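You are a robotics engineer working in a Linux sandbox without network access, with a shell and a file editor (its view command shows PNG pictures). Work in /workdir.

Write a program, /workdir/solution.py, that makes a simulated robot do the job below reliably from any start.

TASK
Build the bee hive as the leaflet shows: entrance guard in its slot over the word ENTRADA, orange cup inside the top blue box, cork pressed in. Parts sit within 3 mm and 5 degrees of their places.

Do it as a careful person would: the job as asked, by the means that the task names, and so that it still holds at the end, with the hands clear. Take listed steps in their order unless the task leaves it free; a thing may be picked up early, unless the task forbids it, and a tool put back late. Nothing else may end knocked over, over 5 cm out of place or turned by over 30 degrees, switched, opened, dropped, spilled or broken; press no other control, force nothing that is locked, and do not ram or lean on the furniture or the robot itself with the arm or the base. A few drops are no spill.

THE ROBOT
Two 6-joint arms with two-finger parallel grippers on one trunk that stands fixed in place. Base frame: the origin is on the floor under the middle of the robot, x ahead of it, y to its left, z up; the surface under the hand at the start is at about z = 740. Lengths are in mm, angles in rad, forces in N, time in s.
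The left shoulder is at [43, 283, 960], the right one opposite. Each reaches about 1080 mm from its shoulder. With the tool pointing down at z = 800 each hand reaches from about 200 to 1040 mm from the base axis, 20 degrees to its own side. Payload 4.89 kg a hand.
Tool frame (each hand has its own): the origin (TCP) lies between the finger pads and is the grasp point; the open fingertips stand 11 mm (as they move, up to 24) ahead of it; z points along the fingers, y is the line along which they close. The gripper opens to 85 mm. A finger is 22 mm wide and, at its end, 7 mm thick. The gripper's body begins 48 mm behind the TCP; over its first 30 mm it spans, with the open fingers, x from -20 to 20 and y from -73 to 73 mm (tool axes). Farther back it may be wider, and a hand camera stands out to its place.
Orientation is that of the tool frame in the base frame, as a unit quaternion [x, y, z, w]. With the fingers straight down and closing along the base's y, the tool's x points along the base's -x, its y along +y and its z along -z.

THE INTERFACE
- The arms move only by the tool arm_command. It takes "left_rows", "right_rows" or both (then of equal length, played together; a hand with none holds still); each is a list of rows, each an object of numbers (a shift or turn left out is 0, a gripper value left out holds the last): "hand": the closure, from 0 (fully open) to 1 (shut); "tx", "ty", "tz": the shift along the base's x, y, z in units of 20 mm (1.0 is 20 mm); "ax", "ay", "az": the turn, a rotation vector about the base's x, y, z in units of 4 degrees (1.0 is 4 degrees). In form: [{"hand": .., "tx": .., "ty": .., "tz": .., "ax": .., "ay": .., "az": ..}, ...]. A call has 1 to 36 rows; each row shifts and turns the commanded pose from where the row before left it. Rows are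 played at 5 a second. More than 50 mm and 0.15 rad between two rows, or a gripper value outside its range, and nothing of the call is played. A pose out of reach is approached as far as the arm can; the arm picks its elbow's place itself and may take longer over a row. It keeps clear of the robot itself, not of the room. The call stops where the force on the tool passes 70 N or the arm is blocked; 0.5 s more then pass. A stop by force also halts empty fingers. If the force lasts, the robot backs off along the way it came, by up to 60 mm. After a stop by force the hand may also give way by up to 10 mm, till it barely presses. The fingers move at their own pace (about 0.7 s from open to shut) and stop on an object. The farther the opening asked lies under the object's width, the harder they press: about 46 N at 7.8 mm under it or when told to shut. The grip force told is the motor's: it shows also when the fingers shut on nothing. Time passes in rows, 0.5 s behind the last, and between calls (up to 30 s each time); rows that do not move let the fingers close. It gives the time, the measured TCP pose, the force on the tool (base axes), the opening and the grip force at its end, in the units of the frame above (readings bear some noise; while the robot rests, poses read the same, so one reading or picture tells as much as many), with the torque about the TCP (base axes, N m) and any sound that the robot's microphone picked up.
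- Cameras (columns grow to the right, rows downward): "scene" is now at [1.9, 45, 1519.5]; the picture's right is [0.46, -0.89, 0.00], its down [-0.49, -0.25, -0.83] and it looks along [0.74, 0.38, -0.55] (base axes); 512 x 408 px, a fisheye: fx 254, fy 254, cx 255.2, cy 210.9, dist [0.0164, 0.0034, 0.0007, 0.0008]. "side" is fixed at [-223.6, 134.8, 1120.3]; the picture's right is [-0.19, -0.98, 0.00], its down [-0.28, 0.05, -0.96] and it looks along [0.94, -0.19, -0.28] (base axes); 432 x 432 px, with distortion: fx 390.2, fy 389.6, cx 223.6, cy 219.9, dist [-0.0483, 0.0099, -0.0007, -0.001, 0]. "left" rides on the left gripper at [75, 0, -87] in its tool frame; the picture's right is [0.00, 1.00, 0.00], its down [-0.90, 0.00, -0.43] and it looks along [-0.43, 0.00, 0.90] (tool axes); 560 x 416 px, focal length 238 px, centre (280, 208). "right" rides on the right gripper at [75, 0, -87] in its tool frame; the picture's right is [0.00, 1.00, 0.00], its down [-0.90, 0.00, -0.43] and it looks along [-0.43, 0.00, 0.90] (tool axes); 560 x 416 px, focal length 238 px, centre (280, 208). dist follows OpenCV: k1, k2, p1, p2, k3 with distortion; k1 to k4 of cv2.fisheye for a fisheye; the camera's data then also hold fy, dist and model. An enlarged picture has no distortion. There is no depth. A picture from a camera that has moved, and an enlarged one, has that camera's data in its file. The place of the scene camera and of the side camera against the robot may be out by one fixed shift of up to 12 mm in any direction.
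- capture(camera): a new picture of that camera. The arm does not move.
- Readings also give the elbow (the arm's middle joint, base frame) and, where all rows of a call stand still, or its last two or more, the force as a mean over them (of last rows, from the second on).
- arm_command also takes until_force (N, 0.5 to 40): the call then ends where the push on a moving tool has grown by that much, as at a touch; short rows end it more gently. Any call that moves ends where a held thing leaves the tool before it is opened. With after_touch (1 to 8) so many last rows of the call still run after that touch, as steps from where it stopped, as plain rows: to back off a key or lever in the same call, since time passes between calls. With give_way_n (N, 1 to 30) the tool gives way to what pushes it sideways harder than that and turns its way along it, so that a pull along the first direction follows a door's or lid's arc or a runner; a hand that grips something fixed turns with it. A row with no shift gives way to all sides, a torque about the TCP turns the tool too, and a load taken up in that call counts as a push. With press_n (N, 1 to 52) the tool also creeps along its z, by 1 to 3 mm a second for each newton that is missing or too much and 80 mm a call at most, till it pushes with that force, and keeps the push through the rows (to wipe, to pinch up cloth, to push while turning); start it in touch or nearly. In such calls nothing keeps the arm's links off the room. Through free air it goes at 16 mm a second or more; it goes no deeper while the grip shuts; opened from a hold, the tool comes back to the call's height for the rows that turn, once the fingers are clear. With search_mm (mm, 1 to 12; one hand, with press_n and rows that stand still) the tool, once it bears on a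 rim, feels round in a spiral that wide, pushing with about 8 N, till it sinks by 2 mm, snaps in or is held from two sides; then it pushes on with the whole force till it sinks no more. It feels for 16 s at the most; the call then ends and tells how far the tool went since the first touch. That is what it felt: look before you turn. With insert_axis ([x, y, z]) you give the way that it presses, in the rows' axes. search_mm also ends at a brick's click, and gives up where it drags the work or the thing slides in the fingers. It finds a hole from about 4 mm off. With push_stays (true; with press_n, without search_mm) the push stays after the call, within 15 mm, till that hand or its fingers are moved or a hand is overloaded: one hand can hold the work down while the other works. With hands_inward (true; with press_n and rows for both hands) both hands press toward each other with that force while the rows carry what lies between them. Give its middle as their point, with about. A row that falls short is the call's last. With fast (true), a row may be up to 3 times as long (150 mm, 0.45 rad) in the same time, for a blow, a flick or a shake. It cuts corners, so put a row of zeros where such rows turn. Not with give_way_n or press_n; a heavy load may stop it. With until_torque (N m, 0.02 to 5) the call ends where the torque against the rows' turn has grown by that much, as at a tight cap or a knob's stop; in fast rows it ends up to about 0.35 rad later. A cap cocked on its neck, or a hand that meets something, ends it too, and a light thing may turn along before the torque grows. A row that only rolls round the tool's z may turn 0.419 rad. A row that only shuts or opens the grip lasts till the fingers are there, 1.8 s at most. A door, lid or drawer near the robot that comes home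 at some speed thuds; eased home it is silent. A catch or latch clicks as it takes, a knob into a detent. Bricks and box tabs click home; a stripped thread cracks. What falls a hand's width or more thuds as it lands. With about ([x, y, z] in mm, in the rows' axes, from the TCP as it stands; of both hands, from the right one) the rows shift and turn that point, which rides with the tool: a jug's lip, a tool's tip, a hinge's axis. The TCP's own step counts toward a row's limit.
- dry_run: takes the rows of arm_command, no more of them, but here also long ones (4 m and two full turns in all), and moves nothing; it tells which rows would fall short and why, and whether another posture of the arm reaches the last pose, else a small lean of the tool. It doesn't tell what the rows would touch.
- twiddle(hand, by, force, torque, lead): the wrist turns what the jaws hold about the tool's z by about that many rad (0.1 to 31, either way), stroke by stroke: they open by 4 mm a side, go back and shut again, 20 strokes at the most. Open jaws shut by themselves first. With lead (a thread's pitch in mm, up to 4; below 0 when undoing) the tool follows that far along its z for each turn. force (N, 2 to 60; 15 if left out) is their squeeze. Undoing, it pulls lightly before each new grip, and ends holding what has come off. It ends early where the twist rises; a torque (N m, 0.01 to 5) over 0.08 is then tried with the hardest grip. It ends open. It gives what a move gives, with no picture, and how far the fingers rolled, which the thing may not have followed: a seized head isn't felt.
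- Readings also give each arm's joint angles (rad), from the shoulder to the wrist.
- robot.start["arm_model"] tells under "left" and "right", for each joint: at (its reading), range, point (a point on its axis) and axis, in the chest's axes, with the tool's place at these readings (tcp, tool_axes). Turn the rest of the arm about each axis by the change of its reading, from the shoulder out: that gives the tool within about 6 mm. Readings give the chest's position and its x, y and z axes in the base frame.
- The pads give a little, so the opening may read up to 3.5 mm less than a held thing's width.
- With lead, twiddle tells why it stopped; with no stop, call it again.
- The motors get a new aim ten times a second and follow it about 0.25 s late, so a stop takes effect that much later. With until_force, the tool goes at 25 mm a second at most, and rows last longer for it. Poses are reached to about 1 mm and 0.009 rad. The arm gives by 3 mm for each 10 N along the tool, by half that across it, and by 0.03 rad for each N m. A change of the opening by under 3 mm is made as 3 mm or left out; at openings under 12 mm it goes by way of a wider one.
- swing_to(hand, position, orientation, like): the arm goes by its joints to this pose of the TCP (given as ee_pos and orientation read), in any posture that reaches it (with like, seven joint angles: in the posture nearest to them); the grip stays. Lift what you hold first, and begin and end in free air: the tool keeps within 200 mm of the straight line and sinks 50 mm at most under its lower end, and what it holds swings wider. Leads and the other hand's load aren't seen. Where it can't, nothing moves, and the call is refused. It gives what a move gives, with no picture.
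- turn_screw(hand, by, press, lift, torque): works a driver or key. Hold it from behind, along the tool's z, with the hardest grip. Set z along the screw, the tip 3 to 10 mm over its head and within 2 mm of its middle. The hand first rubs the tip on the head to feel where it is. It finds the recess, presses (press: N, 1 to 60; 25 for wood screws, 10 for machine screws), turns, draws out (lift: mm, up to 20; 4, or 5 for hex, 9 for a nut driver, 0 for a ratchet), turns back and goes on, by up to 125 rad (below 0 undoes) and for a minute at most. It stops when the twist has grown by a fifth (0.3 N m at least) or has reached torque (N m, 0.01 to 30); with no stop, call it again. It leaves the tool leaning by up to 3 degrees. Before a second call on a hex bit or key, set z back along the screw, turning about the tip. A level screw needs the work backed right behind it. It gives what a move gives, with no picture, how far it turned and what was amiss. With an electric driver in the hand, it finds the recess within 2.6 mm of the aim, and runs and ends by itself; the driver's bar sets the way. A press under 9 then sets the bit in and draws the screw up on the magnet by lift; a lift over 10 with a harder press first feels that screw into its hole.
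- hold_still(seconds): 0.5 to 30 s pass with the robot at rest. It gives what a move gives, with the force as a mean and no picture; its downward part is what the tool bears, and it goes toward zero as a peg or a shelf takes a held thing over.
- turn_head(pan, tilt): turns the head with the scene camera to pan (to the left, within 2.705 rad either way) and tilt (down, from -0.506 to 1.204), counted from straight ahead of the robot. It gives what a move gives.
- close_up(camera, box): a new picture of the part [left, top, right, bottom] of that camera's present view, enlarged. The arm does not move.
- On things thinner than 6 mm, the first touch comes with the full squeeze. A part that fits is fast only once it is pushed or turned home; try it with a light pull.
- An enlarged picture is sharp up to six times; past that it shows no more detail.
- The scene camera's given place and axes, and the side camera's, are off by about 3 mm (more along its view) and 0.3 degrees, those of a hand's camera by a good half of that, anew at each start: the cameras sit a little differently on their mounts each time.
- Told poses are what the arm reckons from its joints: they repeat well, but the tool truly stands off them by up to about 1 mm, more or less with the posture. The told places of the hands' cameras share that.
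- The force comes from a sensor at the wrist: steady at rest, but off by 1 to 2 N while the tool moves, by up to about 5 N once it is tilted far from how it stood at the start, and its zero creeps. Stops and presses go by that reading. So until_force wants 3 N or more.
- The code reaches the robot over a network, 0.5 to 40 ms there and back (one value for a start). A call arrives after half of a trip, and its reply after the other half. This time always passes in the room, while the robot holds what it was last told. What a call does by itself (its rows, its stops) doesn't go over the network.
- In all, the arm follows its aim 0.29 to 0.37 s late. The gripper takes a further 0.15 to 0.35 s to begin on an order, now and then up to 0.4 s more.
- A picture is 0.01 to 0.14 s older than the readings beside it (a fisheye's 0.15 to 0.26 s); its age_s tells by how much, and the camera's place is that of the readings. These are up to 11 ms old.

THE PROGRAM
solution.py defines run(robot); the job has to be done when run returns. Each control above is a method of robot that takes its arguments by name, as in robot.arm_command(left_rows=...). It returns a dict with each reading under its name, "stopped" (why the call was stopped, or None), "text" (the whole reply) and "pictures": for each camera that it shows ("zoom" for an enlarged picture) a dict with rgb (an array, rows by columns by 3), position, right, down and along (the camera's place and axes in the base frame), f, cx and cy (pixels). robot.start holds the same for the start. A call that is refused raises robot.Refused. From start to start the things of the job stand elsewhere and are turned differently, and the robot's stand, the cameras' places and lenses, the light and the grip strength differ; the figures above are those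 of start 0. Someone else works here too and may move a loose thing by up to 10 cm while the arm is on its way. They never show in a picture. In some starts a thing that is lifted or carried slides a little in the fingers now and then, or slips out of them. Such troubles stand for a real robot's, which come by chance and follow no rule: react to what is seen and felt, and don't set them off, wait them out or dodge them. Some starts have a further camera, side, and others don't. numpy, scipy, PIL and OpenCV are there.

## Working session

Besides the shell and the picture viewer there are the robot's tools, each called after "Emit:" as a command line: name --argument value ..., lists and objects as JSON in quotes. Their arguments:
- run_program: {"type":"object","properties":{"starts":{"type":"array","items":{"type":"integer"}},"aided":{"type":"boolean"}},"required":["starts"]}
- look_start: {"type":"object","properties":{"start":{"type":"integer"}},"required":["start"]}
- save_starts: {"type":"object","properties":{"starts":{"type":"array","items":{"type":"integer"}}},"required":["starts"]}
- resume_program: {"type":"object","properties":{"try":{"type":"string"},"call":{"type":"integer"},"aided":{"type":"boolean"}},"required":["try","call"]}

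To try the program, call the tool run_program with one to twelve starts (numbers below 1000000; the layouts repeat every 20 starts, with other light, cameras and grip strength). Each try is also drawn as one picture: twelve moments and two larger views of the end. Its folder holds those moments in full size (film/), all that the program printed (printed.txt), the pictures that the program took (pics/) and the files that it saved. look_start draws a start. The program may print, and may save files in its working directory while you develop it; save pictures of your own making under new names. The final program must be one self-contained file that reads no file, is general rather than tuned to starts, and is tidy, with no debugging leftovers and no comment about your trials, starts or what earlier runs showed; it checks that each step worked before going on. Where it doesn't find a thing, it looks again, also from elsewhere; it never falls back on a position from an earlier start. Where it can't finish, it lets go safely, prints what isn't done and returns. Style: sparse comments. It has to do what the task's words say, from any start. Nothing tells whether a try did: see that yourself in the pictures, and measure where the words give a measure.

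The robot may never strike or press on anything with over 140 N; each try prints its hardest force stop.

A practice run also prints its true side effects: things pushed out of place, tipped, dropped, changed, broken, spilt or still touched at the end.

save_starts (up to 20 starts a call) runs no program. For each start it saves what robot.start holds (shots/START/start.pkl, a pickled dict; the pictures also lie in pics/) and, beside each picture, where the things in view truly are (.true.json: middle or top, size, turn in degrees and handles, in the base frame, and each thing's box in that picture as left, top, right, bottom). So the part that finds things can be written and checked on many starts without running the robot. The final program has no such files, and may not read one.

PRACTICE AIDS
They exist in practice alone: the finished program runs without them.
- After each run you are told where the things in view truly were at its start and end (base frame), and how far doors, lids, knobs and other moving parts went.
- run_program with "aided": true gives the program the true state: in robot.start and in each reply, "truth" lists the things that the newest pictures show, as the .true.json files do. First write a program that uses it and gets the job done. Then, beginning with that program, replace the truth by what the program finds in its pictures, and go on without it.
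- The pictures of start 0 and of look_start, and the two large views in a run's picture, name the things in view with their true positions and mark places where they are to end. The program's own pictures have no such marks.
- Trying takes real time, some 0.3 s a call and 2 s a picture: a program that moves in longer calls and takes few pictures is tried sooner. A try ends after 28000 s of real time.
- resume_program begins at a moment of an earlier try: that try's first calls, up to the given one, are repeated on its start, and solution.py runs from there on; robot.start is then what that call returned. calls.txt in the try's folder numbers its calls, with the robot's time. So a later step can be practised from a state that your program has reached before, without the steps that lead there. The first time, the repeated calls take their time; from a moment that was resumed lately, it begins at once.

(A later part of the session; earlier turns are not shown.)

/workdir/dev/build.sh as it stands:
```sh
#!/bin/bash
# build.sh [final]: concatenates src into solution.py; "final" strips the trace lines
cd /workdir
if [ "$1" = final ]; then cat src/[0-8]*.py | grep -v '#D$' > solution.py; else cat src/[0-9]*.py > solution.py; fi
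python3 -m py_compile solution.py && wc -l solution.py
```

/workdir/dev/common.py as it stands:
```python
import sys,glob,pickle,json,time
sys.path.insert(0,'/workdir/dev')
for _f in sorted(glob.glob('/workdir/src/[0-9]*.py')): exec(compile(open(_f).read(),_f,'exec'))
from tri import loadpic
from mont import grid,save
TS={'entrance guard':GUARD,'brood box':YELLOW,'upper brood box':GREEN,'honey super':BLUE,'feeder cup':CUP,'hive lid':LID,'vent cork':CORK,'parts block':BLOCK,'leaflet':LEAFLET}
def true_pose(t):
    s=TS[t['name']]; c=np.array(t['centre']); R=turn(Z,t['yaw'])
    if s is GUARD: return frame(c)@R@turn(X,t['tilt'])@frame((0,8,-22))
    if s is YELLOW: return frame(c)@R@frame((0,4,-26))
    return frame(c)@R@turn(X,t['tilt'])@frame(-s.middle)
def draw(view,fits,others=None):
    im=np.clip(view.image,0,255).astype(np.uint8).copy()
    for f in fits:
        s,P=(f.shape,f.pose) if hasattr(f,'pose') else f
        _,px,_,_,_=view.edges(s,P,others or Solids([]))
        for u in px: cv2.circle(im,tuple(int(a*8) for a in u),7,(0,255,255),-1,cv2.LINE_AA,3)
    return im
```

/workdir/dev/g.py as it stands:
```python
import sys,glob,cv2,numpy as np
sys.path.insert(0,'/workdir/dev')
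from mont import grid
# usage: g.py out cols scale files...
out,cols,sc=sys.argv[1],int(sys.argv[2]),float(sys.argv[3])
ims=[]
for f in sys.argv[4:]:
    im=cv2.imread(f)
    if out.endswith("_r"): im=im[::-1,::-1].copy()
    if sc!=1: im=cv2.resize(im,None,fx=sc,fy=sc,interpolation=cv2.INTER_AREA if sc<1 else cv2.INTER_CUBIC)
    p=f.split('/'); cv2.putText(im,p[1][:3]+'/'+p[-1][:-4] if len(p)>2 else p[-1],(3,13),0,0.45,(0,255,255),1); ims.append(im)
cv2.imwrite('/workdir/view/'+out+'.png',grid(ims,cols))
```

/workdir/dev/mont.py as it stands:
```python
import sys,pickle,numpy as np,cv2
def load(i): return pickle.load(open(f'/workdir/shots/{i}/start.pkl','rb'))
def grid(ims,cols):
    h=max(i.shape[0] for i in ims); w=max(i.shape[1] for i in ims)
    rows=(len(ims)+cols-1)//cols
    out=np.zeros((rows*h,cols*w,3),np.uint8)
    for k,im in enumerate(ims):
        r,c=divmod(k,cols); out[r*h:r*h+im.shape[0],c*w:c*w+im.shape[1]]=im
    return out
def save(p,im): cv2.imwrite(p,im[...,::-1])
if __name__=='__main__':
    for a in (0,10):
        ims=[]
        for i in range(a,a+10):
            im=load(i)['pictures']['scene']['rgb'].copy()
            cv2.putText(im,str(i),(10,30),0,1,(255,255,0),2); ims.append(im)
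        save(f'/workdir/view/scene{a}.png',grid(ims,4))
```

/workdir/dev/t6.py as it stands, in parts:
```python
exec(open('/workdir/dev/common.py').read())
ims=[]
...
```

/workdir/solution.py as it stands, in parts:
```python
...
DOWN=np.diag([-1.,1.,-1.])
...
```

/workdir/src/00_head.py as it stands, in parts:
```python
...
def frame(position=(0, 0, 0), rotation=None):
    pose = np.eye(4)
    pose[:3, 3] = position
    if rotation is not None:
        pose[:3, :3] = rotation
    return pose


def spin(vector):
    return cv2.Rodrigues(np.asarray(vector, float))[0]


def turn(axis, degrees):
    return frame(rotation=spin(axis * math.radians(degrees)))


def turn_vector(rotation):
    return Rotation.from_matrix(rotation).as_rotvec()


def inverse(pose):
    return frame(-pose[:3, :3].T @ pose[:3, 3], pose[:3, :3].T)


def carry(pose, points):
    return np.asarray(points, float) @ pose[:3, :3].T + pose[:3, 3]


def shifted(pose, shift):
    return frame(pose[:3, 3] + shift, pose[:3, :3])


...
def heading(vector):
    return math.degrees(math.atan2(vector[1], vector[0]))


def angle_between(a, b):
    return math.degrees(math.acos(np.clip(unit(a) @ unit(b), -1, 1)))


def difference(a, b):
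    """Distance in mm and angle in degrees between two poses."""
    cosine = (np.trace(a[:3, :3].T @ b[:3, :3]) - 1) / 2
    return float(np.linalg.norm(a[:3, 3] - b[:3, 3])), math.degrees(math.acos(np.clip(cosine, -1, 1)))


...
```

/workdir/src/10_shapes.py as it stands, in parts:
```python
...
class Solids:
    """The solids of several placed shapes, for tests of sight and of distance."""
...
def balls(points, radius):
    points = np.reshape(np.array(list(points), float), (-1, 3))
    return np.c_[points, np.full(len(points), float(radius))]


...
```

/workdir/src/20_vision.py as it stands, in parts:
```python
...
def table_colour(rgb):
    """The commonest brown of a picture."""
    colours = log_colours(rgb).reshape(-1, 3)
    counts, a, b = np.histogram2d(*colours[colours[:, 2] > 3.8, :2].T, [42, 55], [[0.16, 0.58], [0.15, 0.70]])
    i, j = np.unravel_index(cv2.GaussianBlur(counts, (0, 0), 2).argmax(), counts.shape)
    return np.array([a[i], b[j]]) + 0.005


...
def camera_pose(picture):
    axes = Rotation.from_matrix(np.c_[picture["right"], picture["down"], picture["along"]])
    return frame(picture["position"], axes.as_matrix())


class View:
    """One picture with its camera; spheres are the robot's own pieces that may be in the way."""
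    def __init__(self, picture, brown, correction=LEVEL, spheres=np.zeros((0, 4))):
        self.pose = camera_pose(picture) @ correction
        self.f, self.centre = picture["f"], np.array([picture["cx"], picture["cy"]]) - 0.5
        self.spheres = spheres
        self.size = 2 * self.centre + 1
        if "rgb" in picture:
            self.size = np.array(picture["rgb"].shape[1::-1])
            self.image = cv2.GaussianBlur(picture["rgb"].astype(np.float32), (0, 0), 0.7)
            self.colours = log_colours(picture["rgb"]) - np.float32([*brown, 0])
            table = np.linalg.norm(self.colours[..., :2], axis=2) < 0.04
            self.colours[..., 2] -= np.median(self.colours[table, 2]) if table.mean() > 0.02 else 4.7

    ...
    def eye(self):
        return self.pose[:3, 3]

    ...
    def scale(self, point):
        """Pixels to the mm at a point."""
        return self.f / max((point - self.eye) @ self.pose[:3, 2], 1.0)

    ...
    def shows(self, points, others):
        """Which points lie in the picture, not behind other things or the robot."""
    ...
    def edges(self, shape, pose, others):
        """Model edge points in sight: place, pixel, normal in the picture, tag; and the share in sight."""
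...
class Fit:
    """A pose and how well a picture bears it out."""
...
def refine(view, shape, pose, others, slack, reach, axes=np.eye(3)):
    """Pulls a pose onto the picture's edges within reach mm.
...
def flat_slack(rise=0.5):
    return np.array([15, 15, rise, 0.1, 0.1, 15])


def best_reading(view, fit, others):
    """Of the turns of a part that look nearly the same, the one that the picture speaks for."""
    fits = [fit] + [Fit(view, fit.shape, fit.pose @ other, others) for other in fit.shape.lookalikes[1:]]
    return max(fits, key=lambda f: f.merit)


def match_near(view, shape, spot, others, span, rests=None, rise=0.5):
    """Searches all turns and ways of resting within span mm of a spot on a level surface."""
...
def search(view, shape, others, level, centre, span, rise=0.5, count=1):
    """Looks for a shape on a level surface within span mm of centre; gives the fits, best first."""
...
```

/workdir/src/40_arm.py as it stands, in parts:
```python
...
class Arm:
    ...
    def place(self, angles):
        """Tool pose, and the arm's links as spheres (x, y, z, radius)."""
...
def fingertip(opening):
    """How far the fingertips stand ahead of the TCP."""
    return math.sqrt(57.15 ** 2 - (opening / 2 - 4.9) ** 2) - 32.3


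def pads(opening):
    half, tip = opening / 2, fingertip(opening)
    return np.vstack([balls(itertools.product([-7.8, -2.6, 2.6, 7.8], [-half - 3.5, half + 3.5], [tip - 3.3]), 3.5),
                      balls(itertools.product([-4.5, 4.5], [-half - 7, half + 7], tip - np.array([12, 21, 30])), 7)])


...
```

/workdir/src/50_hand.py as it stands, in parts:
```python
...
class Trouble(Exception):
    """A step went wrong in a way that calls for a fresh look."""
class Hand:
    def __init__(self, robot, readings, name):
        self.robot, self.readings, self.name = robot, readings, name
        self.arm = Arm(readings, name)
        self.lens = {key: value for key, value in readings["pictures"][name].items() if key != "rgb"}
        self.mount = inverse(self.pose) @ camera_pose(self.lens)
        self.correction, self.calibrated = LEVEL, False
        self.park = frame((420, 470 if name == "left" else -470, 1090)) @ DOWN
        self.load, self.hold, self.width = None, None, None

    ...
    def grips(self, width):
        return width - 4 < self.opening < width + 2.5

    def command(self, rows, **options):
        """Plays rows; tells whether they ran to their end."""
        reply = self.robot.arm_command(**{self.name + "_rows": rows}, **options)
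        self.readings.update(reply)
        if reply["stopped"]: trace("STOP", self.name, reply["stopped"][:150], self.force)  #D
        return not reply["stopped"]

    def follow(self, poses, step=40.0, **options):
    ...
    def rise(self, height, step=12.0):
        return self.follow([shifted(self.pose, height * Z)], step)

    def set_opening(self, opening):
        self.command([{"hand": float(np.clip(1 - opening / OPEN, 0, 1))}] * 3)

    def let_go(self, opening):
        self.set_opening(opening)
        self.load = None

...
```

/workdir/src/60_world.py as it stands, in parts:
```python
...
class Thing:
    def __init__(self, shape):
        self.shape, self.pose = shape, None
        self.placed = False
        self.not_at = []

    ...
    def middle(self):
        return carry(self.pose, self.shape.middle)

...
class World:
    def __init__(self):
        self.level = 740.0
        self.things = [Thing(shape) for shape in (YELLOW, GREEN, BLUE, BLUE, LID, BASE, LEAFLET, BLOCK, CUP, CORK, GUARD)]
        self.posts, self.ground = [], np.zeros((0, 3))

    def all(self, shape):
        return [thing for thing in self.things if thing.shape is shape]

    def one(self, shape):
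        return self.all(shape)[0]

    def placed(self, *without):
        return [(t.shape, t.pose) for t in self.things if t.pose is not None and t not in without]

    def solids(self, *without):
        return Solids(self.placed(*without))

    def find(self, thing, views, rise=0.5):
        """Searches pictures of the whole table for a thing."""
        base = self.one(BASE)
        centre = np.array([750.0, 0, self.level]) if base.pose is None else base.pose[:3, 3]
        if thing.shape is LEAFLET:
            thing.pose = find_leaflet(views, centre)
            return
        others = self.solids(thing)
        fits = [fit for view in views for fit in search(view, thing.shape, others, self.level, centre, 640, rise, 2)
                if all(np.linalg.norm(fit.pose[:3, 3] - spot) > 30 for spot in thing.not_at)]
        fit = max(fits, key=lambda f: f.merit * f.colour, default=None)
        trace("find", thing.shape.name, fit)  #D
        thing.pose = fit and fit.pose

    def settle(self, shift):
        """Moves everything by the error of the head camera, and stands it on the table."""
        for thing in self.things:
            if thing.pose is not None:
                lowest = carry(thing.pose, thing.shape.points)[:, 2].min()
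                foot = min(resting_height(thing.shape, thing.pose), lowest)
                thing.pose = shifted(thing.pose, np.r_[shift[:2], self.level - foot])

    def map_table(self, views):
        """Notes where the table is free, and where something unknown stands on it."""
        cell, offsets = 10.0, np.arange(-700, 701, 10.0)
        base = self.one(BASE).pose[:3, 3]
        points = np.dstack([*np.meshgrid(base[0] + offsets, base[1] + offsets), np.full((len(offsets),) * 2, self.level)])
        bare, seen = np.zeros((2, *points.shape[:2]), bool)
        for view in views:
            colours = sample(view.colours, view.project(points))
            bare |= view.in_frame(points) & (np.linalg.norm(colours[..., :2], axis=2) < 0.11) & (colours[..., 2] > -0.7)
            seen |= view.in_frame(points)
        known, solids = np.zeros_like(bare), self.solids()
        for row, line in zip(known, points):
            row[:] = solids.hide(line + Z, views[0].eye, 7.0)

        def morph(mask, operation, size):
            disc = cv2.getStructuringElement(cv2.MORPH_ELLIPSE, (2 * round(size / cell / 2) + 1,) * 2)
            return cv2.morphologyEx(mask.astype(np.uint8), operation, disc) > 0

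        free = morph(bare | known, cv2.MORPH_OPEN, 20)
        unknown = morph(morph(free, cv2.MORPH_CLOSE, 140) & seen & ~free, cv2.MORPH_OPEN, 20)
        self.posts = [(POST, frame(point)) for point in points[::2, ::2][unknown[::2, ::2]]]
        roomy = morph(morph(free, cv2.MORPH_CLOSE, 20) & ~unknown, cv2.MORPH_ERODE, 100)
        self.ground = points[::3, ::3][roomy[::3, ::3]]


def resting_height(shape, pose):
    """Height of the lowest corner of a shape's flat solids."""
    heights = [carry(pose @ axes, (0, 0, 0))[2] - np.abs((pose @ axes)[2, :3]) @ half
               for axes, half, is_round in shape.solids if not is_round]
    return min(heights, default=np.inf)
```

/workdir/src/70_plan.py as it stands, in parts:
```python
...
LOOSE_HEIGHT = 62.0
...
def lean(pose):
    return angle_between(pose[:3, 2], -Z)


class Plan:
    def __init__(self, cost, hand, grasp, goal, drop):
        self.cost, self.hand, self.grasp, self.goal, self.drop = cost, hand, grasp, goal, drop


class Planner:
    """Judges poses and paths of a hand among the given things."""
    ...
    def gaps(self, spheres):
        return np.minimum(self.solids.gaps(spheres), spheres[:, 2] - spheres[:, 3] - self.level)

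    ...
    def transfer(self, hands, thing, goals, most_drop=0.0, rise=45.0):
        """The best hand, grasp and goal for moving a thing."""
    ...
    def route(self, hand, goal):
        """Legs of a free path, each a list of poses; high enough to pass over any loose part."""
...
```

```bash
cd /workdir && cat > src/80_job.py <<'E'


# ---------------------------------------------------------------- the job

FREE_SLACK = np.array([8, 8, 8, 6, 6, 8])
HELD_SLACK = np.array([5, 0.6, 5, 1.5, 6, 1.5])
NUDGES = ((0, 0), (0, 0.9), (1.1, 0), (-1.1, 0), (0, -1.1), (0, 1.9), (1.6, 1.6), (-1.6, 1.6), (-1.6, -1.6), (1.6, -1.6))


class Step:
    """A part, the thing that takes it, its place there, and how far over that place it is last measured."""

    def __init__(self, thing, parent, place, over, most_drop=0.0):
        self.thing, self.parent, self.place = thing, parent, frame(place)
        self.over, self.most_drop = over, most_drop


def misfit(shape, pose, goal):
    """How far a part is from a place, in mm and in degrees, whichever of its twins is nearest."""
    distance = np.linalg.norm(carry(pose, shape.middle) - carry(goal, shape.middle))
    if shape.round:
        return distance, angle_between(pose[:3, 2], goal[:3, 2])
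    return distance, min(difference(pose, goal @ twin)[1] for twin in shape.twins)


class Job:
    def __init__(self, robot):
        self.robot, self.readings = robot, dict(robot.start)
        self.hands = [Hand(robot, self.readings, name) for name in HANDS]
        self.world, self.brown = World(), {}
        self.base = self.world.one(BASE)
        yellow, green, lid = (self.world.one(shape) for shape in (YELLOW, GREEN, LID))
        blue, top_blue = self.world.all(BLUE)
        self.steps = [Step(yellow, self.base, (0, 0, 24), 13),
                      Step(self.world.one(GUARD), yellow, (0, -64.6, 12), 46, 18),
                      Step(green, yellow, (0, 0.6, 45), 14),
                      Step(blue, green, (0, 0, 45), 13),
                      Step(top_blue, blue, (0, 0, 35), 13),
                      Step(self.world.one(CUP), top_blue, (0, 0, 7), 11),
                      Step(lid, top_blue, (0, 0, 35), 13),
                      Step(self.world.one(CORK), lid, (0, 0, 14.4), 14)]

    # ------------------------------------------------------------ moving

    def planner(self, *without):
        return Planner(self.world, self.world.placed(*without))

    def travel(self, hand, goal):
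        for other in self.hands:
            if other is not hand and goal is not hand.park:
                self.park(other)
        legs = self.planner(hand.load).route(hand, goal)
        if legs is None:
            raise Trouble("no free path")
        if not all(hand.follow(leg) for leg in legs):
            raise Trouble("stopped on the way")
        if difference(hand.pose, goal)[0] > 6:
            raise Trouble("the hand fell short")

    def park(self, hand):
        if difference(hand.pose, hand.park)[0] > 10:
            self.travel(hand, hand.park)

    def visit(self, vantages):
        """Goes to the first of some vantages that a path leads to."""
        for hand, pose in vantages[:8]:
            if self.planner(hand.load).route(hand, pose) is not None:
                self.travel(hand, pose)
                return hand
        raise Trouble("no place to look from")

    # ------------------------------------------------------------ seeing

    def look(self, hand, point=None, radius=None):
        view = hand.look(self.brown.get(hand), point, radius)
        self.brown.setdefault(hand, view.brown)
        return view

    def head_views(self, pans, tilt):
        views = []
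        for pan in pans:
            self.readings.update(self.robot.turn_head(pan=pan, tilt=tilt))
            picture = self.robot.close_up(camera="scene", box=[166, 121, 346, 301])["pictures"]["zoom"]
            self.brown.setdefault("scene", table_colour(picture["rgb"]))
            views.append(View(picture, self.brown["scene"], frame(camera_pose(picture)[:3, :3].T @ self.world.head_error)))
        return views

    def survey(self, things):
        for hand in self.hands:
            self.park(hand)
        views = []
        for pans, tilt in (((0, 0.42, -0.42), 0.78), ((0.2, 0.75, -0.2, -0.75), 0.9)):
            views += self.head_views(pans, tilt)
            for thing in things:
                if thing.pose is None:
                    self.world.find(thing, views, 5)
            if all(thing.pose is not None for thing in things):
                break
        return views

    def spot(self, view, thing, reach=12, span=150):
        """Measures a loose thing in a picture, and searches round its place if it is not there."""
        shape, others = thing.shape, self.world.solids(thing)
        fit = best_reading(view, refine(view, shape, thing.pose, others, flat_slack(1.0), reach), others)
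        if not (fit.sure and fit.edge > 0.85):
            fits = [fit, refine(view, shape, fit.pose, others, FREE_SLACK, reach)]
            fits += search(view, shape, others, self.world.level, thing.middle, span)
            fit = max(fits, key=lambda f: f.merit + 4 * (f is fits[0]))
        if fit.sure:
            fit = refine(view, shape, fit.pose, others, flat_slack(0.5), 2)
        trace("spot", shape.name, fit, thing.pose, view=view)  #D
        if fit.sure:
            thing.pose = fit.pose
        return fit.sure

    def review(self, view, *without):
        """Keeps up with the other loose things that a picture shows."""
        for thing in self.world.things:
            if thing.placed or thing.shape in (BASE, LEAFLET) or thing in without or thing.pose is None:
                continue
            in_sight = view.edges(thing.shape, thing.pose, self.world.solids(thing))[4]
            if in_sight > 0.8 and view.scale(thing.middle) > 0.65:
                self.spot(view, thing, span=120)

    def measure_fixed(self, view, thing, reach=5):
        fit = refine(view, thing.shape, thing.pose, self.world.solids(thing), np.array([4, 4, 1.5, 0.15, 0.15, 3]), reach)
        trace("fixed", thing.shape.name, fit, thing.pose, view=view)  #D
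        if fit.sure:
            thing.pose = fit.pose
        return fit.sure

    def calibrate(self, hand):
        """Finds how a hand's camera sits on its mount, from several views of the base."""
        planner, others, seen = self.planner(), self.world.placed(self.base), []
        ahead = heading(self.base.middle - hand.arm.root)
        for yaw, distance in ((0, 1.8), (0, 0.8), (-75, 0.8), (75, 0.8)):
            turns = [turn(Z, ahead + yaw + more) @ turn(Y, -tilt) @ turn(X, side) @ DOWN
                     for more in (0, -15, 15) for tilt, side in ((0, 0), (15, 0), (0, 15), (0, -15))]
            vantages = planner.vantages([hand], self.base, others, turns, (distance,))
            if vantages:
                view = self.look(self.visit(vantages))
                fit = Fit(view, BASE, self.base.pose, Solids(others))
                if not seen:
                    fit = match_near(view, BASE, np.r_[self.base.pose[:2, 3], self.world.level], Solids(others), 40, rise=3) or fit
                fit = refine(view, BASE, fit.pose, Solids(others), np.array([5, 5, 5, 1, 1, 2]), 6)
                trace("calibrate", hand.name, fit, self.base.pose, view=view)  #D
                if fit.sure:
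                    seen.append((view.pose, inverse(view.pose) @ fit.pose))
                    self.world.move_base(fit.pose)
        if not seen:
            raise Trouble("the base is not where it seemed to be")

        def unpack(v):
            return frame(v[:3], spin(v[3:6])), frame(v[6:9]) @ turn(Z, v[9])

        def residuals(v):
            correction, base = unpack(v)
            errors = [inverse(base) @ camera @ correction @ found for camera, found in seen]
            return np.concatenate([np.r_[e[:3, 3] / 0.35, turn_vector(e[:3, :3]) / 0.004] for e in errors]
                                  + [v[:3] / (1.5, 1.5, 2.5), v[3:6] / 0.003, [(v[8] - self.world.level) / 0.5]])

        guess = np.r_[np.zeros(6), self.base.pose[:3, 3], heading(self.base.pose[:3, 0])]
        answer = least_squares(residuals, guess)
        hand.correction, base = unpack(answer.x)
        trace("camera", hand.name, answer.x[:3], np.degrees(answer.x[3:6]), answer.x[6:], "cost", answer.cost)  #D
        self.world.move_base(base)

    def seek(self, thing):
        """Looks for a thing that is not where it was thought to be: nearby, from the head, then all over."""
        if thing.pose is not None and self.look_round(thing, 2):
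            return
        for _ in range(2):
            if thing.pose is not None:
                thing.not_at.append(thing.pose[:3, 3])
            thing.pose = None
            self.survey([thing])
            if thing.pose is not None and self.look_round(thing, 2):
                return
        for across, along in itertools.product((0, 230, -230, 430, -430), (-110, 110)):
            thing.pose = frame(carry(self.base.pose, (across, along, 0)))
            if self.look_round(thing, 1):
                return
        thing.pose = None
        raise Trouble("it is nowhere to be seen")

    def look_round(self, thing, count):
        distance = 210 / (60 + 0.8 * thing.shape.radius)
        vantages = self.planner(thing).vantages(self.hands, thing, self.world.placed(thing), distances=(distance,))
        for _ in range(count):
            try:
                hand = self.visit(vantages)
            except Trouble:
                return False
            if self.spot(self.look(hand), thing, span=200):
                return True
            vantages = [(h, pose) for h, pose in vantages if angle_between(pose[:3, 0], hand.pose[:3, 0]) > 70]
        return False

    def measure_held(self, hand):
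        """Measures how the load sits in the fingers; gives the picture."""
        thing, shape = hand.load, hand.load.shape
        if not hand.grips(hand.width):
            raise Trouble("it has left the fingers")
        view = self.look(hand, carry(hand.pose @ hand.hold, shape.middle), max(60, 1.2 * shape.radius))
        others, axes = self.world.solids(thing), view.tool[:3, :3]
        fit = refine(view, shape, thing.pose, others, HELD_SLACK, 4, axes)
        if not (fit.sure and fit.edge > 0.8):
            pivot = frame(Z * (fingertip(hand.width) - 7))
            starts = [view.tool @ frame((x, 0, z)) @ pivot @ turn(Y, angle) @ inverse(pivot) @ hand.hold
                      for x in (-6, 0, 6) for z in (0, 6) for angle in (-30, -15, 0, 15, 30)]
            fits = [refine(view, shape, start, others, HELD_SLACK, 7, axes) for start in starts]
            fit = max([fit] + fits, key=lambda f: f.merit + 3 * (f is fit))
        trace("held", shape.name, fit, thing.pose, view=view, axes=axes)  #D
        if not fit.good:
            raise Trouble("it cannot be made out in the fingers")
        thing.pose, hand.hold = fit.pose, inverse(view.tool) @ fit.pose
        return view

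    # ------------------------------------------------------------ choosing

    def ideal(self, step):
        """A part's place if everything under it sat exactly in the middle."""
        below = next((s for s in self.steps if s.thing is step.parent), None)
        return (self.ideal(below) if below else self.base.pose) @ frame(step.place[:3, 3] * [1, step.thing.shape is GUARD, 1])

    def goal(self, step):
        if not step.parent.placed and step.parent is not self.base:
            return self.ideal(step)
        parent = min((step.parent.pose @ twin for twin in step.parent.shape.twins),
                     key=lambda pose: difference(pose, self.base.pose)[1])
        goal = parent @ step.place
        if step.thing.shape in (BLUE, LID):
            pull = np.clip((inverse(goal) @ self.ideal(step))[:2, 3], -0.4, 0.4)
            goal = goal @ frame(np.r_[pull, 0])
        return goal

    def plan_step(self, step, planner):
        goals = [self.goal(step) @ twin for twin in step.thing.shape.twins]
        return planner.transfer(self.hands, step.thing, goals, step.most_drop, step.over + 6)

    def planner_at(self, step):
        """A planner for the room as it will be when a step's turn comes."""
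        before = [s for s in self.steps[:self.steps.index(step)] if not s.thing.placed]
        return Planner(self.world, self.world.placed(step.thing, *[s.thing for s in before])
                       + [(s.thing.shape, self.ideal(s)) for s in before])

    def free_spots(self, thing):
        """Places on the table with room round them and in easy reach, the best first."""
        ground, radius = self.world.ground, thing.shape.radius
        room = self.world.solids(thing).gaps(balls(ground + 10 * Z, radius), 80)
        hive = np.linalg.norm(ground - self.base.pose[:3, 3], axis=1)
        reach = np.min([np.linalg.norm((ground - hand.arm.root)[:, :2], axis=1) for hand in self.hands], 0)
        cost = -room / 25 + np.abs(reach - 600) / 150 + np.maximum(0, 220 - hive) / 40 + np.maximum(0, hive - 350) / 100
        return [ground[k] for k in np.argsort(cost) if room[k] > 10]

    def plan_staging(self, step):
        """A move to a free spot of the table from which the step is easier."""
        thing, shape, start = step.thing, step.thing.shape, step.thing.pose
        now, then, plans = self.planner(thing), self.planner_at(step), []
        for spot in self.free_spots(thing)[:12:2]:
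            for yaw in [0] if shape.round else range(0, 360, 30):
                thing.pose = staged = frame(spot) @ turn(Z, yaw) @ shape.rests[0]
                later = self.plan_step(step, then)
                thing.pose = start
                plan = later and now.transfer(self.hands, thing, [staged @ twin for twin in shape.twins], rise=70)
                if plan:
                    plan.later = later.cost
                    plans.append(plan)
            if plans:
                break
        return min(plans, key=lambda plan: plan.cost + 2 * plan.later, default=None)

    def choose(self, step):
        """The plan for a step's part: straight to its place, or first to a better spot."""
        plan = self.plan_step(step, self.planner_at(step))
        if plan is None or plan.cost > EASY or (step.thing.shape.round and lean(plan.goal @ plan.grasp.pose) > 20):
            staging = self.plan_staging(step)
            if staging and (plan is None or staging.later < plan.cost - 1):
                return staging
        return plan

    # ------------------------------------------------------------ handling

    def pick(self, step):
        thing = step.thing
        if thing.pose is None or thing.lost:
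            self.seek(thing)
            thing.lost = False
        for _ in range(6):
            plan = self.choose(step)
            trace("plan", thing.shape.name, plan, thing.pose)  #D
            if plan is None:
                raise Trouble("no way to take it")
            if plan.later is None and step is not self.current:
                return None
            hand, grasp, expected = plan.hand, plan.grasp, thing.pose
            self.travel(hand, self.planner(thing).hover(thing, grasp))
            hand.set_opening(grasp.opening)
            view = self.look(hand)
            if not self.spot(view, thing):
                self.seek(thing)
                continue
            self.review(view, thing)
            distance, angle = difference(thing.pose, expected)
            planner = self.planner(thing)
            if distance > 15 or angle > 10 or planner.strain(hand, thing.pose @ grasp.pose, grasp.opening) == np.inf:
                continue
            hand.follow([planner.hover(thing, grasp)], 10)
            if self.take(hand, thing, grasp):
                return plan
        raise Trouble("it could not be taken")

    def take(self, hand, thing, grasp):
        """From over a part: feels down, checks that it is still there, grips and lifts it."""
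        hover, expected = hand.pose, thing.pose
        if hand.follow([thing.pose @ grasp.pose], 4, until_force=5):
            view = self.look(hand, thing.middle, max(45, 1.2 * thing.shape.radius))
            fit = refine(view, thing.shape, thing.pose, self.world.solids(thing), flat_slack(1.0), 4)
            trace("between", thing.shape.name, fit, thing.pose, view=view)  #D
            if fit.good and misfit(thing.shape, fit.pose, expected)[0] < 5:
                thing.pose = fit.pose
                hand.set_opening(grasp.squeeze)
                trace("grip", hand.opening, hand.readings[hand.name + "_grip_force"], hand.force)  #D
                if hand.grips(grasp.width):
                    hand.load, hand.width = thing, grasp.width
                    hand.hold = inverse(view.tool) @ thing.pose
                    hand.hold[1, 3] -= (hand.hold @ grasp.pose)[1, 3]
                    thing.placed = False
                    if not hand.rise(20, 5):
                        raise Trouble("it did not come up")
                    self.measure_held(hand)
                    return True
                hand.set_opening(grasp.opening)
        hand.follow([hover], 12)
        return False

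    def lower(self, hand, seat, force=6.0):
        """Feels down towards a pose; gives how high over it the hand was stopped."""
        hand.follow([shifted(seat, -4 * Z)], 1.3, until_force=force)
        trace("lower", hand.pose[:3, 3] - seat[:3, 3], hand.force, hand.readings[hand.name + "_wrist_torque"])  #D
        return hand.pose[2, 3] - seat[2, 3]

    def release(self, hand, opening, pose):
        thing = hand.load
        hand.let_go(opening)
        thing.pose = pose
        lowest = carry(hand.pose, pads(opening)[:, :3])[:, 2].min()
        hand.rise(max(thing.top + 22, self.world.level + LOOSE_HEIGHT + 10) - lowest, 8)

    def put_down(self, hand, goal, opening):
        self.travel(hand, shifted(goal, (LOOSE_HEIGHT + 10) * Z) @ inverse(hand.hold))
        self.review(self.look(hand), hand.load)
        self.measure_held(hand)
        seat = goal @ inverse(hand.hold)
        if not hand.follow([shifted(seat, 7 * Z)], 4, until_force=4) or self.lower(hand, seat, 3) > 5:
            hand.rise(LOOSE_HEIGHT)
            raise Trouble("something is in the way on the table")
        self.release(hand, opening, goal)

    def insert(self, hand, step, plan):
        """Carries the load over its place, measures both, and feels it in."""
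        thing = step.thing
        twin = inverse(self.goal(step)) @ plan.goal
        twin = min(thing.shape.twins, key=lambda t: difference(t, twin)[1])

        def seat(nudge=(0, 0)):
            return self.goal(step) @ frame((*nudge, 0)) @ twin @ inverse(hand.hold)

        others = self.world.placed(thing, step.parent)
        self.visit(self.planner(thing).vantages([hand], step.parent, others, [seat()]))
        if not self.measure_fixed(self.look(hand, step.parent.middle, 115), step.parent, 8):
            raise Trouble(f"the {step.parent.shape.name} is not where it was")
        self.travel(hand, shifted(seat(), (step.over + 12) * Z))
        for nudge in NUDGES:
            for _ in range(4):
                if not hand.follow([shifted(seat(nudge), step.over * Z)], 3, until_force=8):
                    hand.rise(8, 3)
                hold = hand.hold
                view = self.measure_held(hand)
                if thing.shape.radius < 40:
                    self.measure_fixed(view, step.parent, 2)
                distance, angle = misfit(thing.shape, hand.hold, hold)
                if distance < 1 and angle < 1.5:
                    break
            if thing.shape is GUARD:
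                seated = self.slide_guard(hand, step, seat(nudge), plan.grasp.opening)
            else:
                hand.follow([shifted(seat(nudge), (step.over - 2) * Z)], 2)
                height = self.lower(hand, seat(nudge))
                seated = self.work_cork_in(hand, seat(nudge)) if thing.shape is CORK else height < 2.0
            if seated:
                self.release(hand, plan.grasp.opening, self.goal(step) @ twin)
                return
            hand.follow([shifted(hand.pose, (seat()[2, 3] + step.over - hand.pose[2, 3]) * Z)], 3)
        raise Trouble("it does not go in")

    def slide_guard(self, hand, step, seat, opening):
        """Brings the guard's lower edge to the wall and slides it down the wall into the rails."""
        goal = self.goal(step)
        tipped = goal @ turn(X, 2) @ inverse(goal) @ seat
        strain, drop = self.planner(step.thing).release(hand, tipped, opening, step.most_drop + 2)
        if strain == np.inf:
            raise Trouble("the fingers hold it too low")
        way = [shifted(tipped, goal[:3, :3] @ (0, y, z)) for y, z in ((-2, step.over - 2), (-2, 31), (0.8, 29.5), (0.8, drop))]
        hand.follow(way[:3], 2, until_force=6) and hand.follow(way[3:], 1.3, until_force=5)
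        trace("guard", drop, hand.pose[:3, 3] - way[3][:3, 3], hand.force)  #D
        return hand.pose[2, 3] - seat[2, 3] < min(drop + 3, 21)

    def work_cork_in(self, hand, seat):
        hand.command([{"tz": 0.0}] * 5, press_n=25, search_mm=3, insert_axis=[0, 0, -1])
        trace("cork", hand.pose[:3, 3] - seat[:3, 3], hand.force, hand.readings["text"][:400])  #D
        return hand.pose[2, 3] - seat[2, 3] < 6

    def press(self, step, force):
        """Pushes a part home from above with the shut fingertips."""
        thing = step.thing
        top, planner = carry(thing.pose, thing.shape.height * Z), self.planner(thing)
        poses = [(hand, frame(top) @ turn(Z, yaw) @ turn(Y, -tilt) @ DOWN @ frame(-Z * fingertip(0)))
                 for hand in self.hands for yaw in range(0, 360, 15) for tilt in (0, 6, 12)]
        hand, pose = min(poses, key=lambda p: planner.strain(p[0], shifted(p[1], 4 * Z), 0) + lean(p[1]) / 6
                         + difference(p[0].pose, p[1])[0] / 300 + difference(p[0].pose, p[1])[1] / 200)
        self.travel(hand, shifted(pose, 28 * Z))
        hand.set_opening(0)
        hand.follow([shifted(pose, 8 * Z)], 4, until_force=6)
        self.lower(hand, pose, 4)
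        hand.command([{"tz": 0.0}] * 20, press_n=force, insert_axis=[0, 0, -1]) if False else hand.command([{"tz": 0.0}] * 20, press_n=force)
        trace("press", hand.pose[:3, 3] - pose[:3, 3], hand.force, hand.readings["text"][:300])  #D
        hand.follow([shifted(pose, 35 * Z)], 5)
        hand.set_opening(60)
        return hand

    def check(self, hand, step):
        """Looks whether a part sits in its place."""
        thing, shape = step.thing, step.thing.shape
        view = self.look(hand, thing.middle, max(70, 1.3 * shape.radius))
        fit = refine(view, shape, thing.pose, self.world.solids(thing), np.array([3, 3, 4, 2, 2, 3]), 6)
        trace("check", shape.name, fit, self.goal(step), view=view, axes=self.goal(step)[:3, :3])  #D
        if not fit.good:
            thing.lost = True
            return False
        thing.pose = fit.pose
        distance, angle = misfit(shape, fit.pose, self.goal(step))
        thing.placed = distance < 2.5 and angle < (1.5 if shape.radius > 40 else 4)
        if thing.placed and shape.radius > 40:
            thing.pose = frame(fit.pose[:3, 3]) @ turn(Z, heading(fit.pose[:3, 0]))
        return thing.placed

    # ------------------------------------------------------------ the whole

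    def move_part(self, step):
        """Takes a step's part and sets it in its place, or on a better spot of the table."""
        plan = self.pick(step)
        if plan is None:
            return
        if plan.later is not None:
            self.put_down(plan.hand, plan.goal, plan.grasp.opening)
            return
        self.insert(plan.hand, step, plan)
        self.check(self.press(step, 50) if step.thing.shape is CORK else plan.hand, step)

    def recover(self):
        """Frees the hands after trouble."""
        for hand in self.hands:
            thing = hand.load
            if thing is None:
                continue
            if hand.grips(hand.width):
                self.lay_aside(hand)
            else:
                thing.pose = frame(np.r_[carry(hand.pose @ hand.hold, thing.shape.middle)[:2], self.world.level])
                thing.lost = True
                hand.let_go(hand.width + 15)

    def lay_aside(self, hand):
        thing, opening = hand.load, hand.width + 15
        planner = self.planner(thing)
        goals = [frame(spot) @ turn(Z, yaw) @ rest @ twin for spot in self.free_spots(thing)[:9:2]
                 for yaw in range(0, 360, 30) for rest in thing.shape.rests[:2] for twin in thing.shape.twins]
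        self.put_down(hand, min(goals, key=lambda g: planner.strain(hand, g @ inverse(hand.hold), opening)), opening)

    def attempt(self, action, *arguments):
        try:
            action(*arguments)
        except Trouble as trouble:
            print(f"{self.current.thing.shape.name}: {trouble}")
            self.recover()

    def prepare(self):
        for hand in self.hands:
            hand.follow([hand.park])
        views = self.survey(self.world.things)
        if self.base.pose is None:
            raise Trouble("the base is nowhere to be seen")
        self.world.map_table(views)
        for hand in self.hands:
            self.calibrate(hand)

    def build(self):
        self.prepare()
        for self.current in self.steps:
            step = self.current
            for later in self.steps[self.steps.index(step) + 1:]:
                thing = later.thing
                if thing.shape.radius < 40 and thing.pose is not None and thing.vetted is not thing.pose:
                    self.attempt(self.move_part, later)
                    thing.vetted = thing.pose
            for _ in range(7):
                self.attempt(self.move_part, step)
                if step.thing.placed:
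                    print(f"{step.thing.shape.name}: in its place")
                    break
            else:
                raise Trouble(f"the {step.thing.shape.name} could not be put in its place")


EASY = 4.0


def run(robot):
    job = Job(robot)
    try:
        job.build()
    except Trouble as trouble:
        print("Stopped:", trouble)
        print("Not done:", ", ".join(step.thing.shape.name for step in job.steps if not step.thing.placed))
    for hand in job.hands:
        job.park(hand)
E
python3 - <<'E'
s=open('/workdir/src/60_world.py').read()
s=s.replace("        self.placed = False\n        self.not_at = []","        self.placed = self.lost = False\n        self.not_at, self.vetted = [], None")
s=s.replace("np.zeros((0, 3))\n\n    def all","np.zeros((0, 3))\n        self.head_error = np.zeros(3)\n\n    def all")
a=s.index('    def settle'); b=s.index('    def map_table')
s=s[:a]+'''    def move_base(self, pose):
        """Takes a better measure of the base; the first one also shows the error of the head camera."""
        base = self.one(BASE)
        if not self.head_error.any():
            self.head_error = pose[:3, 3] - base.pose[:3, 3]
            for thing in self.things:
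                if thing.pose is not None:
                    thing.pose = self.on_table(thing.shape, shifted(thing.pose, self.head_error * [1, 1, thing.shape is not LEAFLET]))
        base.pose = pose

    def on_table(self, shape, pose):
        rest = max(shape.rests, key=lambda r: r[2, :3] @ pose[2, :3])
        return shifted(pose, Z * (self.level + rest[2, 3] - pose[2, 3]))

'''+s[b:s.index('\n\ndef resting_height')]
open('/workdir/src/60_world.py','w').write(s)
s=open('/workdir/src/70_plan.py').read()
s=s.replace("cost, hand, grasp, goal, drop\n","cost, hand, grasp, goal, drop\n        self.later = None\n")
open('/workdir/src/70_plan.py','w').write(s)
s=open('/workdir/src/20_vision.py').read()
s=s.replace("        self.spheres = spheres\n","        self.spheres, self.brown = spheres, brown\n")
s=s.replace("    return max(fits, key=lambda f: f.merit)\n","    return max(fits, key=lambda f: f.merit + 1.5 * (f is fit))\n")
open('/workdir/src/20_vision.py','w').write(s)
s=open('/workdir/src/80_job.py').read()
s=s.replace('''hand.command([{"tz": 0.0}] * 20, press_n=force, insert_axis=[0, 0, -1]) if False else ''','')
open('/workdir/src/80_job.py','w').write(s)
E
cat > src/90_debug.py <<'E'


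import pickle as _pk, time as _time
_N = [0]
_T0 = _time.process_time()


def trace(*args, view=None, axes=None):
    out, fit = [], None
    for a in args:
        if isinstance(a, Fit):
            fit = a
            out.append(f"[{np.round(a.pose[:3, 3], 1).tolist()} yaw {heading(a.pose[:3, 0]):.1f} tilt {angle_between(a.pose[:3, 2], Z):.1f} e{a.edge:.2f} c{a.colour:.2f} s{a.in_sight:.2f} m{a.merit:.0f}" + (f" r{a.rails:.0f}]" if a.shape is YELLOW else "]"))
        elif isinstance(a, Plan):
            g = a.grasp.pose
            out.append(f"[{a.hand.name} cost {a.cost:.1f} later {a.later} drop {a.drop} place lean {lean(a.goal @ g):.0f} cam {heading((a.goal @ g)[:3, 0]):.0f} at {np.round(a.goal[:3, 3]).tolist()}]")
            plan = a
        elif isinstance(a, np.ndarray) and a.shape == (4, 4):
            if fit is not None:
                R = np.eye(3) if axes is None else axes
                d = R.T @ (carry(fit.pose, fit.shape.middle) - carry(a, fit.shape.middle))
                w = R.T @ np.degrees(turn_vector(fit.pose[:3, :3] @ a[:3, :3].T))
                out.append(f"d{np.round(d, 1).tolist()} w{np.round(w, 1).tolist()}")
            else:
                out.append(f"from {np.round(a[:3, 3]).tolist()}" + (f" lean {lean(a @ plan.grasp.pose):.0f}" if args[0] == "plan" and args[2] else ""))
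        elif isinstance(a, (np.ndarray, list)):
            out.append(str(np.round(np.array(a, float), 2).tolist()))
        elif isinstance(a, float):
            out.append(f"{a:.2f}")
        else:
            out.append(str(a))
    tag = ""
    if view is not None and fit is not None and _SAVE:
        _N[0] += 1
        tag = f"#{_N[0]} "
        im = np.clip(view.image, 0, 255).astype(np.uint8)
        for u in view.edges(fit.shape, fit.pose, Solids([]))[1]:
            cv2.circle(im, tuple(int(k * 8) for k in u), 7, (255, 0, 255), -1, cv2.LINE_AA, 3)
        cv2.putText(im, f"{_N[0]} {args[0]} {args[1]}", (3, 30), 0, 0.5, (255, 255, 0), 1)
        cv2.imwrite(f"f{_N[0]:03d}.jpg", im[..., ::-1])
    line = f"{tag}" + " ".join(out)
    if _SAVE:
        with open("trace.txt", "a") as f:
            f.write(f"c{_CALLS[0]} {_time.process_time() - _T0:.0f}s {line}\n")
    elif _LOUD:
        print(line)


_SAVE, _LOUD, _CALLS = False, False, [0]
_run = run


class _Spy:
    def __init__(self, robot):
        self._r, self.start, self.Refused, self.log = robot, robot.start, robot.Refused, [("start", {}, robot.start)]

    def __getattr__(self, name):
        def call(**k):
            _CALLS[0] += 1
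            r = getattr(self._r, name)(**k)
            self.log.append((name, k, r))
            return r
        return call


def run(robot):
    global _SAVE
    _SAVE = True
    spy = _Spy(robot)
    try:
        _run(spy)
    finally:
        _pk.dump(spy.log, open("log.pkl", "wb"))
E
dev/build.sh
```

```text
1774 solution.py
```

Emit:
run_program --starts '[24]'

```text
start 24: the program ran to its end; ended at 154 s after 48 calls; force stops 0; side effects: none; picture: runs/009_start24/film.png
truly, at the start (base frame, mm): entrance guard middle [781.0, 224.0, 753.0], turned 58.0 degrees; brood box middle [912.0, 35.0, 766.0], turned -91.0 degrees; upper brood box middle [907.0, -283.0, 766.0], turned 167.0 degrees; honey super middle [717.0, -1.0, 761.0], turned 10.0 degrees; honey super middle [734.0, -284.0, 761.0], turned -109.0 degrees; feeder cup middle [705.0, 152.0, 753.0], turned 66.0 degrees; hive lid middle [946.0, -482.0, 760.0], turned -26.0 degrees; vent cork middle [661.0, -167.0, 754.0], turned -6.0 degrees; parts block middle [885.0, 155.0, 748.0], turned -90.0 degrees
truly, at the end (base frame, mm): entrance guard middle [781.0, 224.0, 753.0], turned 58.0 degrees; brood box middle [830.0, -140.0, 791.0], turned -90.0 degrees; upper brood box middle [907.0, -283.0, 766.0], turned 167.0 degrees; honey super middle [717.0, -1.0, 761.0], turned 10.0 degrees; honey super middle [734.0, -284.0, 761.0], turned -109.0 degrees; feeder cup middle [705.0, 152.0, 753.0], turned 66.0 degrees; hive lid middle [946.0, -482.0, 760.0], turned -26.0 degrees; vent cork middle [661.0, -167.0, 754.0], turned -6.0 degrees
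yellow box: no way to take it
yellow box: in its place
guard: no way to take it
guard: no way to take it
guard: no way to take it
guard: no way to take it
guard: no way to take it
guard: no way to take it
guard: no way to take it
Stopped: the guard could not be put in its place
Not done: guard, green box, blue box, blue box, cup, lid, cork
```

```bash
cd /workdir && cat runs/009_start24/trace.txt | cut -c1-220; ls runs/009_start24 | head -50 | tr '\n' ' '
```

```text
c8 1s find yellow box [[916.6, 45.9, 745.7] yaw -90.8 tilt 0.0 e0.98 c0.99 s1.00 m90 r28]
c8 1s find green box [[909.0, -273.2, 743.4] yaw 166.8 tilt 0.0 e0.97 c1.00 s1.00 m67]
c8 4s find blue box [[734.7, -273.3, 743.6] yaw 71.2 tilt 0.0 e0.99 c1.00 s1.00 m81]
c8 5s find blue box [[719.0, 10.0, 743.8] yaw 9.8 tilt 0.0 e0.96 c1.00 s1.00 m80]
c8 6s find lid [[948.3, -473.9, 742.8] yaw 153.3 tilt 0.0 e0.96 c0.96 s1.00 m52]
c8 11s find base [[833.9, -130.7, 747.8] yaw -90.3 tilt 0.0 e0.95 c0.80 s1.00 m78]
c8 13s find parts block [[887.5, 167.4, 744.7] yaw -89.8 tilt 0.0 e0.96 c0.80 s1.00 m38]
c8 14s find cup [[707.8, 165.8, 738.9] yaw 0.0 tilt 0.0 e0.97 c0.78 s1.00 m38]
c8 15s find cork [[667.4, -157.4, 738.8] yaw -0.0 tilt 0.0 e0.90 c0.72 s1.00 m27]
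c8 22s find guard [[765.5, 248.6, 741.8] yaw 58.6 tilt 38.0 e0.95 c0.78 s1.00 m41]
c10 23s #1 calibrate left [[835.7, -140.6, 736.1] yaw -90.0 tilt 1.6 e0.96 c0.86 s0.99 m80] d[1.6, -9.5, -11.7] w[-1.3, -0.7, 0.4]
c12 23s #2 calibrate left [[835.8, -139.6, 737.8] yaw -90.1 tilt 0.7 e0.95 c0.87 s0.95 m71] d[0.2, 0.9, 1.7] w[0.7, 0.5, -0.2]
c14 23s #3 calibrate left [[836.7, -140.6, 738.2] yaw -89.9 tilt 0.8 e0.99 c0.89 s0.99 m78] d[0.7, -1.1, 0.5] w[0.1, -0.3, 0.2]
c16 23s #4 calibrate left [[834.4, -140.4, 737.9] yaw -89.9 tilt 0.3 e0.99 c0.90 s0.96 m79] d[-2.2, 0.1, -0.3] w[0.5, 0.3, -0.0]
c16 23s camera left [-1.28, 2.5, -1.6] [0.26, 0.08, 0.13] [835.04, -140.26, 739.82, -90.06] cost 42.49
c19 24s #5 calibrate right [[836.8, -141.8, 739.2] yaw -90.2 tilt 0.4 e0.98 c0.95 s1.00 m84] d[1.6, -1.6, -0.7] w[0.1, -0.4, -0.1]
c21 24s #6 calibrate right [[836.6, -142.1, 738.9] yaw -90.0 tilt 0.7 e0.98 c0.96 s0.96 m75] d[-0.3, -0.3, -0.3] w[0.2, -0.2, 0.1]
c23 24s #7 calibrate right [[835.1, -140.6, 739.1] yaw -90.0 tilt 0.9 e0.96 c0.92 s1.00 m74] d[-1.5, 1.7, 0.3] w[-0.6, -0.2, 0.0]
c25 24s #8 calibrate right [[837.1, -141.9, 739.2] yaw -90.1 tilt 0.9 e0.97 c0.96 s1.00 m75] d[2.0, -1.5, 0.0] w[0.6, -0.1, -0.1]
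c25 24s camera right [0.75, 2.11, -0.01] [0.31, 0.06, 0.02] [836.32, -140.94, 739.81, -90.06] cost 16.81
c25 28s plan guard None from [767.0, 239.0, 741.0]
c25 28s plan cup [right cost 0.3 later None drop 0.0 place lean 0 cam -135 at [836.0, -141.0, 896.0]] from [710.0, 156.0, 740.0] lean 0
c25 29s plan cork [right cost 0.4 later None drop 0.0 place lean 0 cam -135 at [836.0, -141.0, 938.0]] from [669.0, -167.0, 740.0] lean 0
c25 29s plan yellow box [left cost 0.7 later None drop 0.0 place lean 12 cam 180 at [836.0, -141.0, 764.0]] from [918.0, 36.0, 740.0] lean 12
c29 29s #9 spot yellow box [[916.1, 34.4, 739.4] yaw -90.6 tilt 0.1 e0.94 c0.99 s0.94 m89 r21] d[-2.3, -1.6, -0.6] w[-0.0, 0.1, 0.2]
c29 29s #10 spot parts block [[884.8, 154.8, 740.5] yaw -90.1 tilt 0.0 e0.98 c0.72 s1.00 m40] d[-4.4, -2.7, 0.5] w[0.0, 0.0, -0.3]
c32 29s #11 between yellow box [[916.4, 34.4, 739.5] yaw -90.7 tilt 0.2 e0.92 c0.99 s0.82 m72 r20] d[0.3, 0.0, 0.0] w[0.0, 0.1, -0.1]
c33 29s grip 16.80 30.10 [-1.7, -0.2, 1.0]
c35 29s #12 held yellow box [[916.3, 34.7, 760.1] yaw -90.8 tilt 0.4 e0.94 c0.93 s0.82 m75 r23] d[0.1, -0.4, -0.4] w[0.4, 0.2, 0.0]
c38 29s #13 fixed base [[835.0, -140.3, 739.8] yaw -90.0 tilt 0.0 e0.91 c0.59 s0.25 m18] d[-1.3, 0.6, 0.0] w[-0.0, 0.0, 0.0]
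c42 29s #14 held yellow box [[834.7, -141.0, 777.1] yaw -90.1 tilt 0.2 e0.94 c0.91 s0.82 m77 r23] d[-0.0, 0.0, 0.1] w[-0.1, -0.0, 0.0]
c44 29s STOP left stopped in row 12 (left hand): the force on the tool changed by as much as was asked; the commanded pose now lies on the row's line, as far along as t [-0.3, -0.6, -0.4]
c44 29s lower [0.47, 0.15, 0.99] [-0.3, -0.6, -0.4] [0.1, -0.27, 0.13]
c47 29s #15 check yellow box [[834.4, -140.1, 764.9] yaw -90.1 tilt 0.2 e0.93 c0.99 s0.93 m86 r21] d[-0.2, -0.5, 1.0] w[-0.2, 0.0, -0.1]
c47 33s plan guard None from [767.0, 239.0, 741.0]
c47 37s plan guard None from [767.0, 239.0, 741.0]
c47 40s plan guard None from [767.0, 239.0, 741.0]
c47 44s plan guard None from [767.0, 239.0, 741.0]
c47 48s plan guard None from [767.0, 239.0, 741.0]
c47 51s plan guard None from [767.0, 239.0, 741.0]
c47 54s plan guard None from [767.0, 239.0, 741.0]
calls.txt f001.jpg f002.jpg f003.jpg f004.jpg f005.jpg f006.jpg f007.jpg f008.jpg f009.jpg f010.jpg f011.jpg f012.jpg f013.jpg f014.jpg f015.jpg film film.png log.pkl pics printed.txt solution.py trace.txt 
```

```bash
cd /workdir && cat > dev/replay.py <<'E'
exec(open('/workdir/dev/common.py').read())
class End(Exception): pass
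class Fake:
    Refused=ValueError
    def __init__(s,d,upto):
        s.log=pickle.load(open(d+'/log.pkl','rb')); s.start=s.log[0][2]; s.k=0; s.upto=min(upto,len(s.log)-1)
    def __getattr__(s,name):
        def call(**k):
            if s.k>=s.upto: raise End
            s.k+=1; n,a,r=s.log[s.k]
            if n!=name: print('diverged at',s.k,n,name); raise End
            return r
        return call
def replay(d,upto=10**6,loud=False):
    global _LOUD
    _LOUD=loud
    job=Job(Fake(d,upto))
    try: job.build()
    except (End,Trouble) as e: print('ended',job.robot.k,repr(e))
    return job
E
cat > /tmp/a.py <<'E'
exec(open('/workdir/dev/replay.py').read())
job=replay('runs/009_start24',25)
print(len(GRASPS[GUARD]), {s.name:len(g) for s,g in GRASPS.items()})
st=job.steps[1]; pl=job.planner_at(st); h=job.hands[0]
for g in GRASPS[GUARD]:
    P=st.thing.pose@g.pose; Q=job.goal(st)@g.pose
    print(round(lean(P)),round(lean(Q)),round(pl.strain(h,P,g.opening),1),pl.release(h,Q,g.opening,18),pl.release(h,Q,g.opening,30))
E
python3 /tmp/a.py; python3 dev/g.py a 4 0.8 runs/009_start24/f00[1-4].jpg runs/009_start24/f009.jpg runs/009_start24/f01[1-3].jpg
```

```text
yellow box: no way to take it
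ended 25 End()
16 {'yellow box': 40, 'green box': 40, 'blue box': 40, 'lid': 20, 'cup': 432, 'cork': 432, 'guard': 16}
58 20 inf (np.float64(3.2871257611741065), np.float64(6.0)) (np.float64(3.2871257611741065), np.float64(6.0))
48 10 inf (np.float64(3.147945305630569), np.float64(7.0)) (np.float64(3.147945305630569), np.float64(7.0))
38 0 inf (np.float64(4.497990928263199), np.float64(8.0)) (np.float64(4.497990928263199), np.float64(8.0))
28 10 1.8 (inf, 0.0) (inf, 0.0)
19 19 1.2 (inf, 0.0) (inf, 0.0)
10 28 0.9 (inf, 0.0) (inf, 0.0)
0 38 0.8 (inf, 0.0) (inf, 0.0)
12 50 0.8 (inf, 0.0) (inf, 0.0)
58 20 inf (np.float64(3.866876435240564), np.float64(6.0)) (np.float64(3.866876435240564), np.float64(6.0))
48 10 inf (np.float64(3.7440102807508957), np.float64(7.0)) (np.float64(3.7440102807508957), np.float64(7.0))
38 0 inf (np.float64(5.140781813117925), np.float64(8.0)) (np.float64(5.140781813117925), np.float64(8.0))
28 10 0.8 (inf, 0.0) (inf, 0.0)
19 19 0.3 (inf, 0.0) (inf, 0.0)
10 28 0.1 (inf, 0.0) (inf, 0.0)
0 38 0.0 (inf, 0.0) (inf, 0.0)
12 50 0.1 (inf, 0.0) (inf, 0.0)
```

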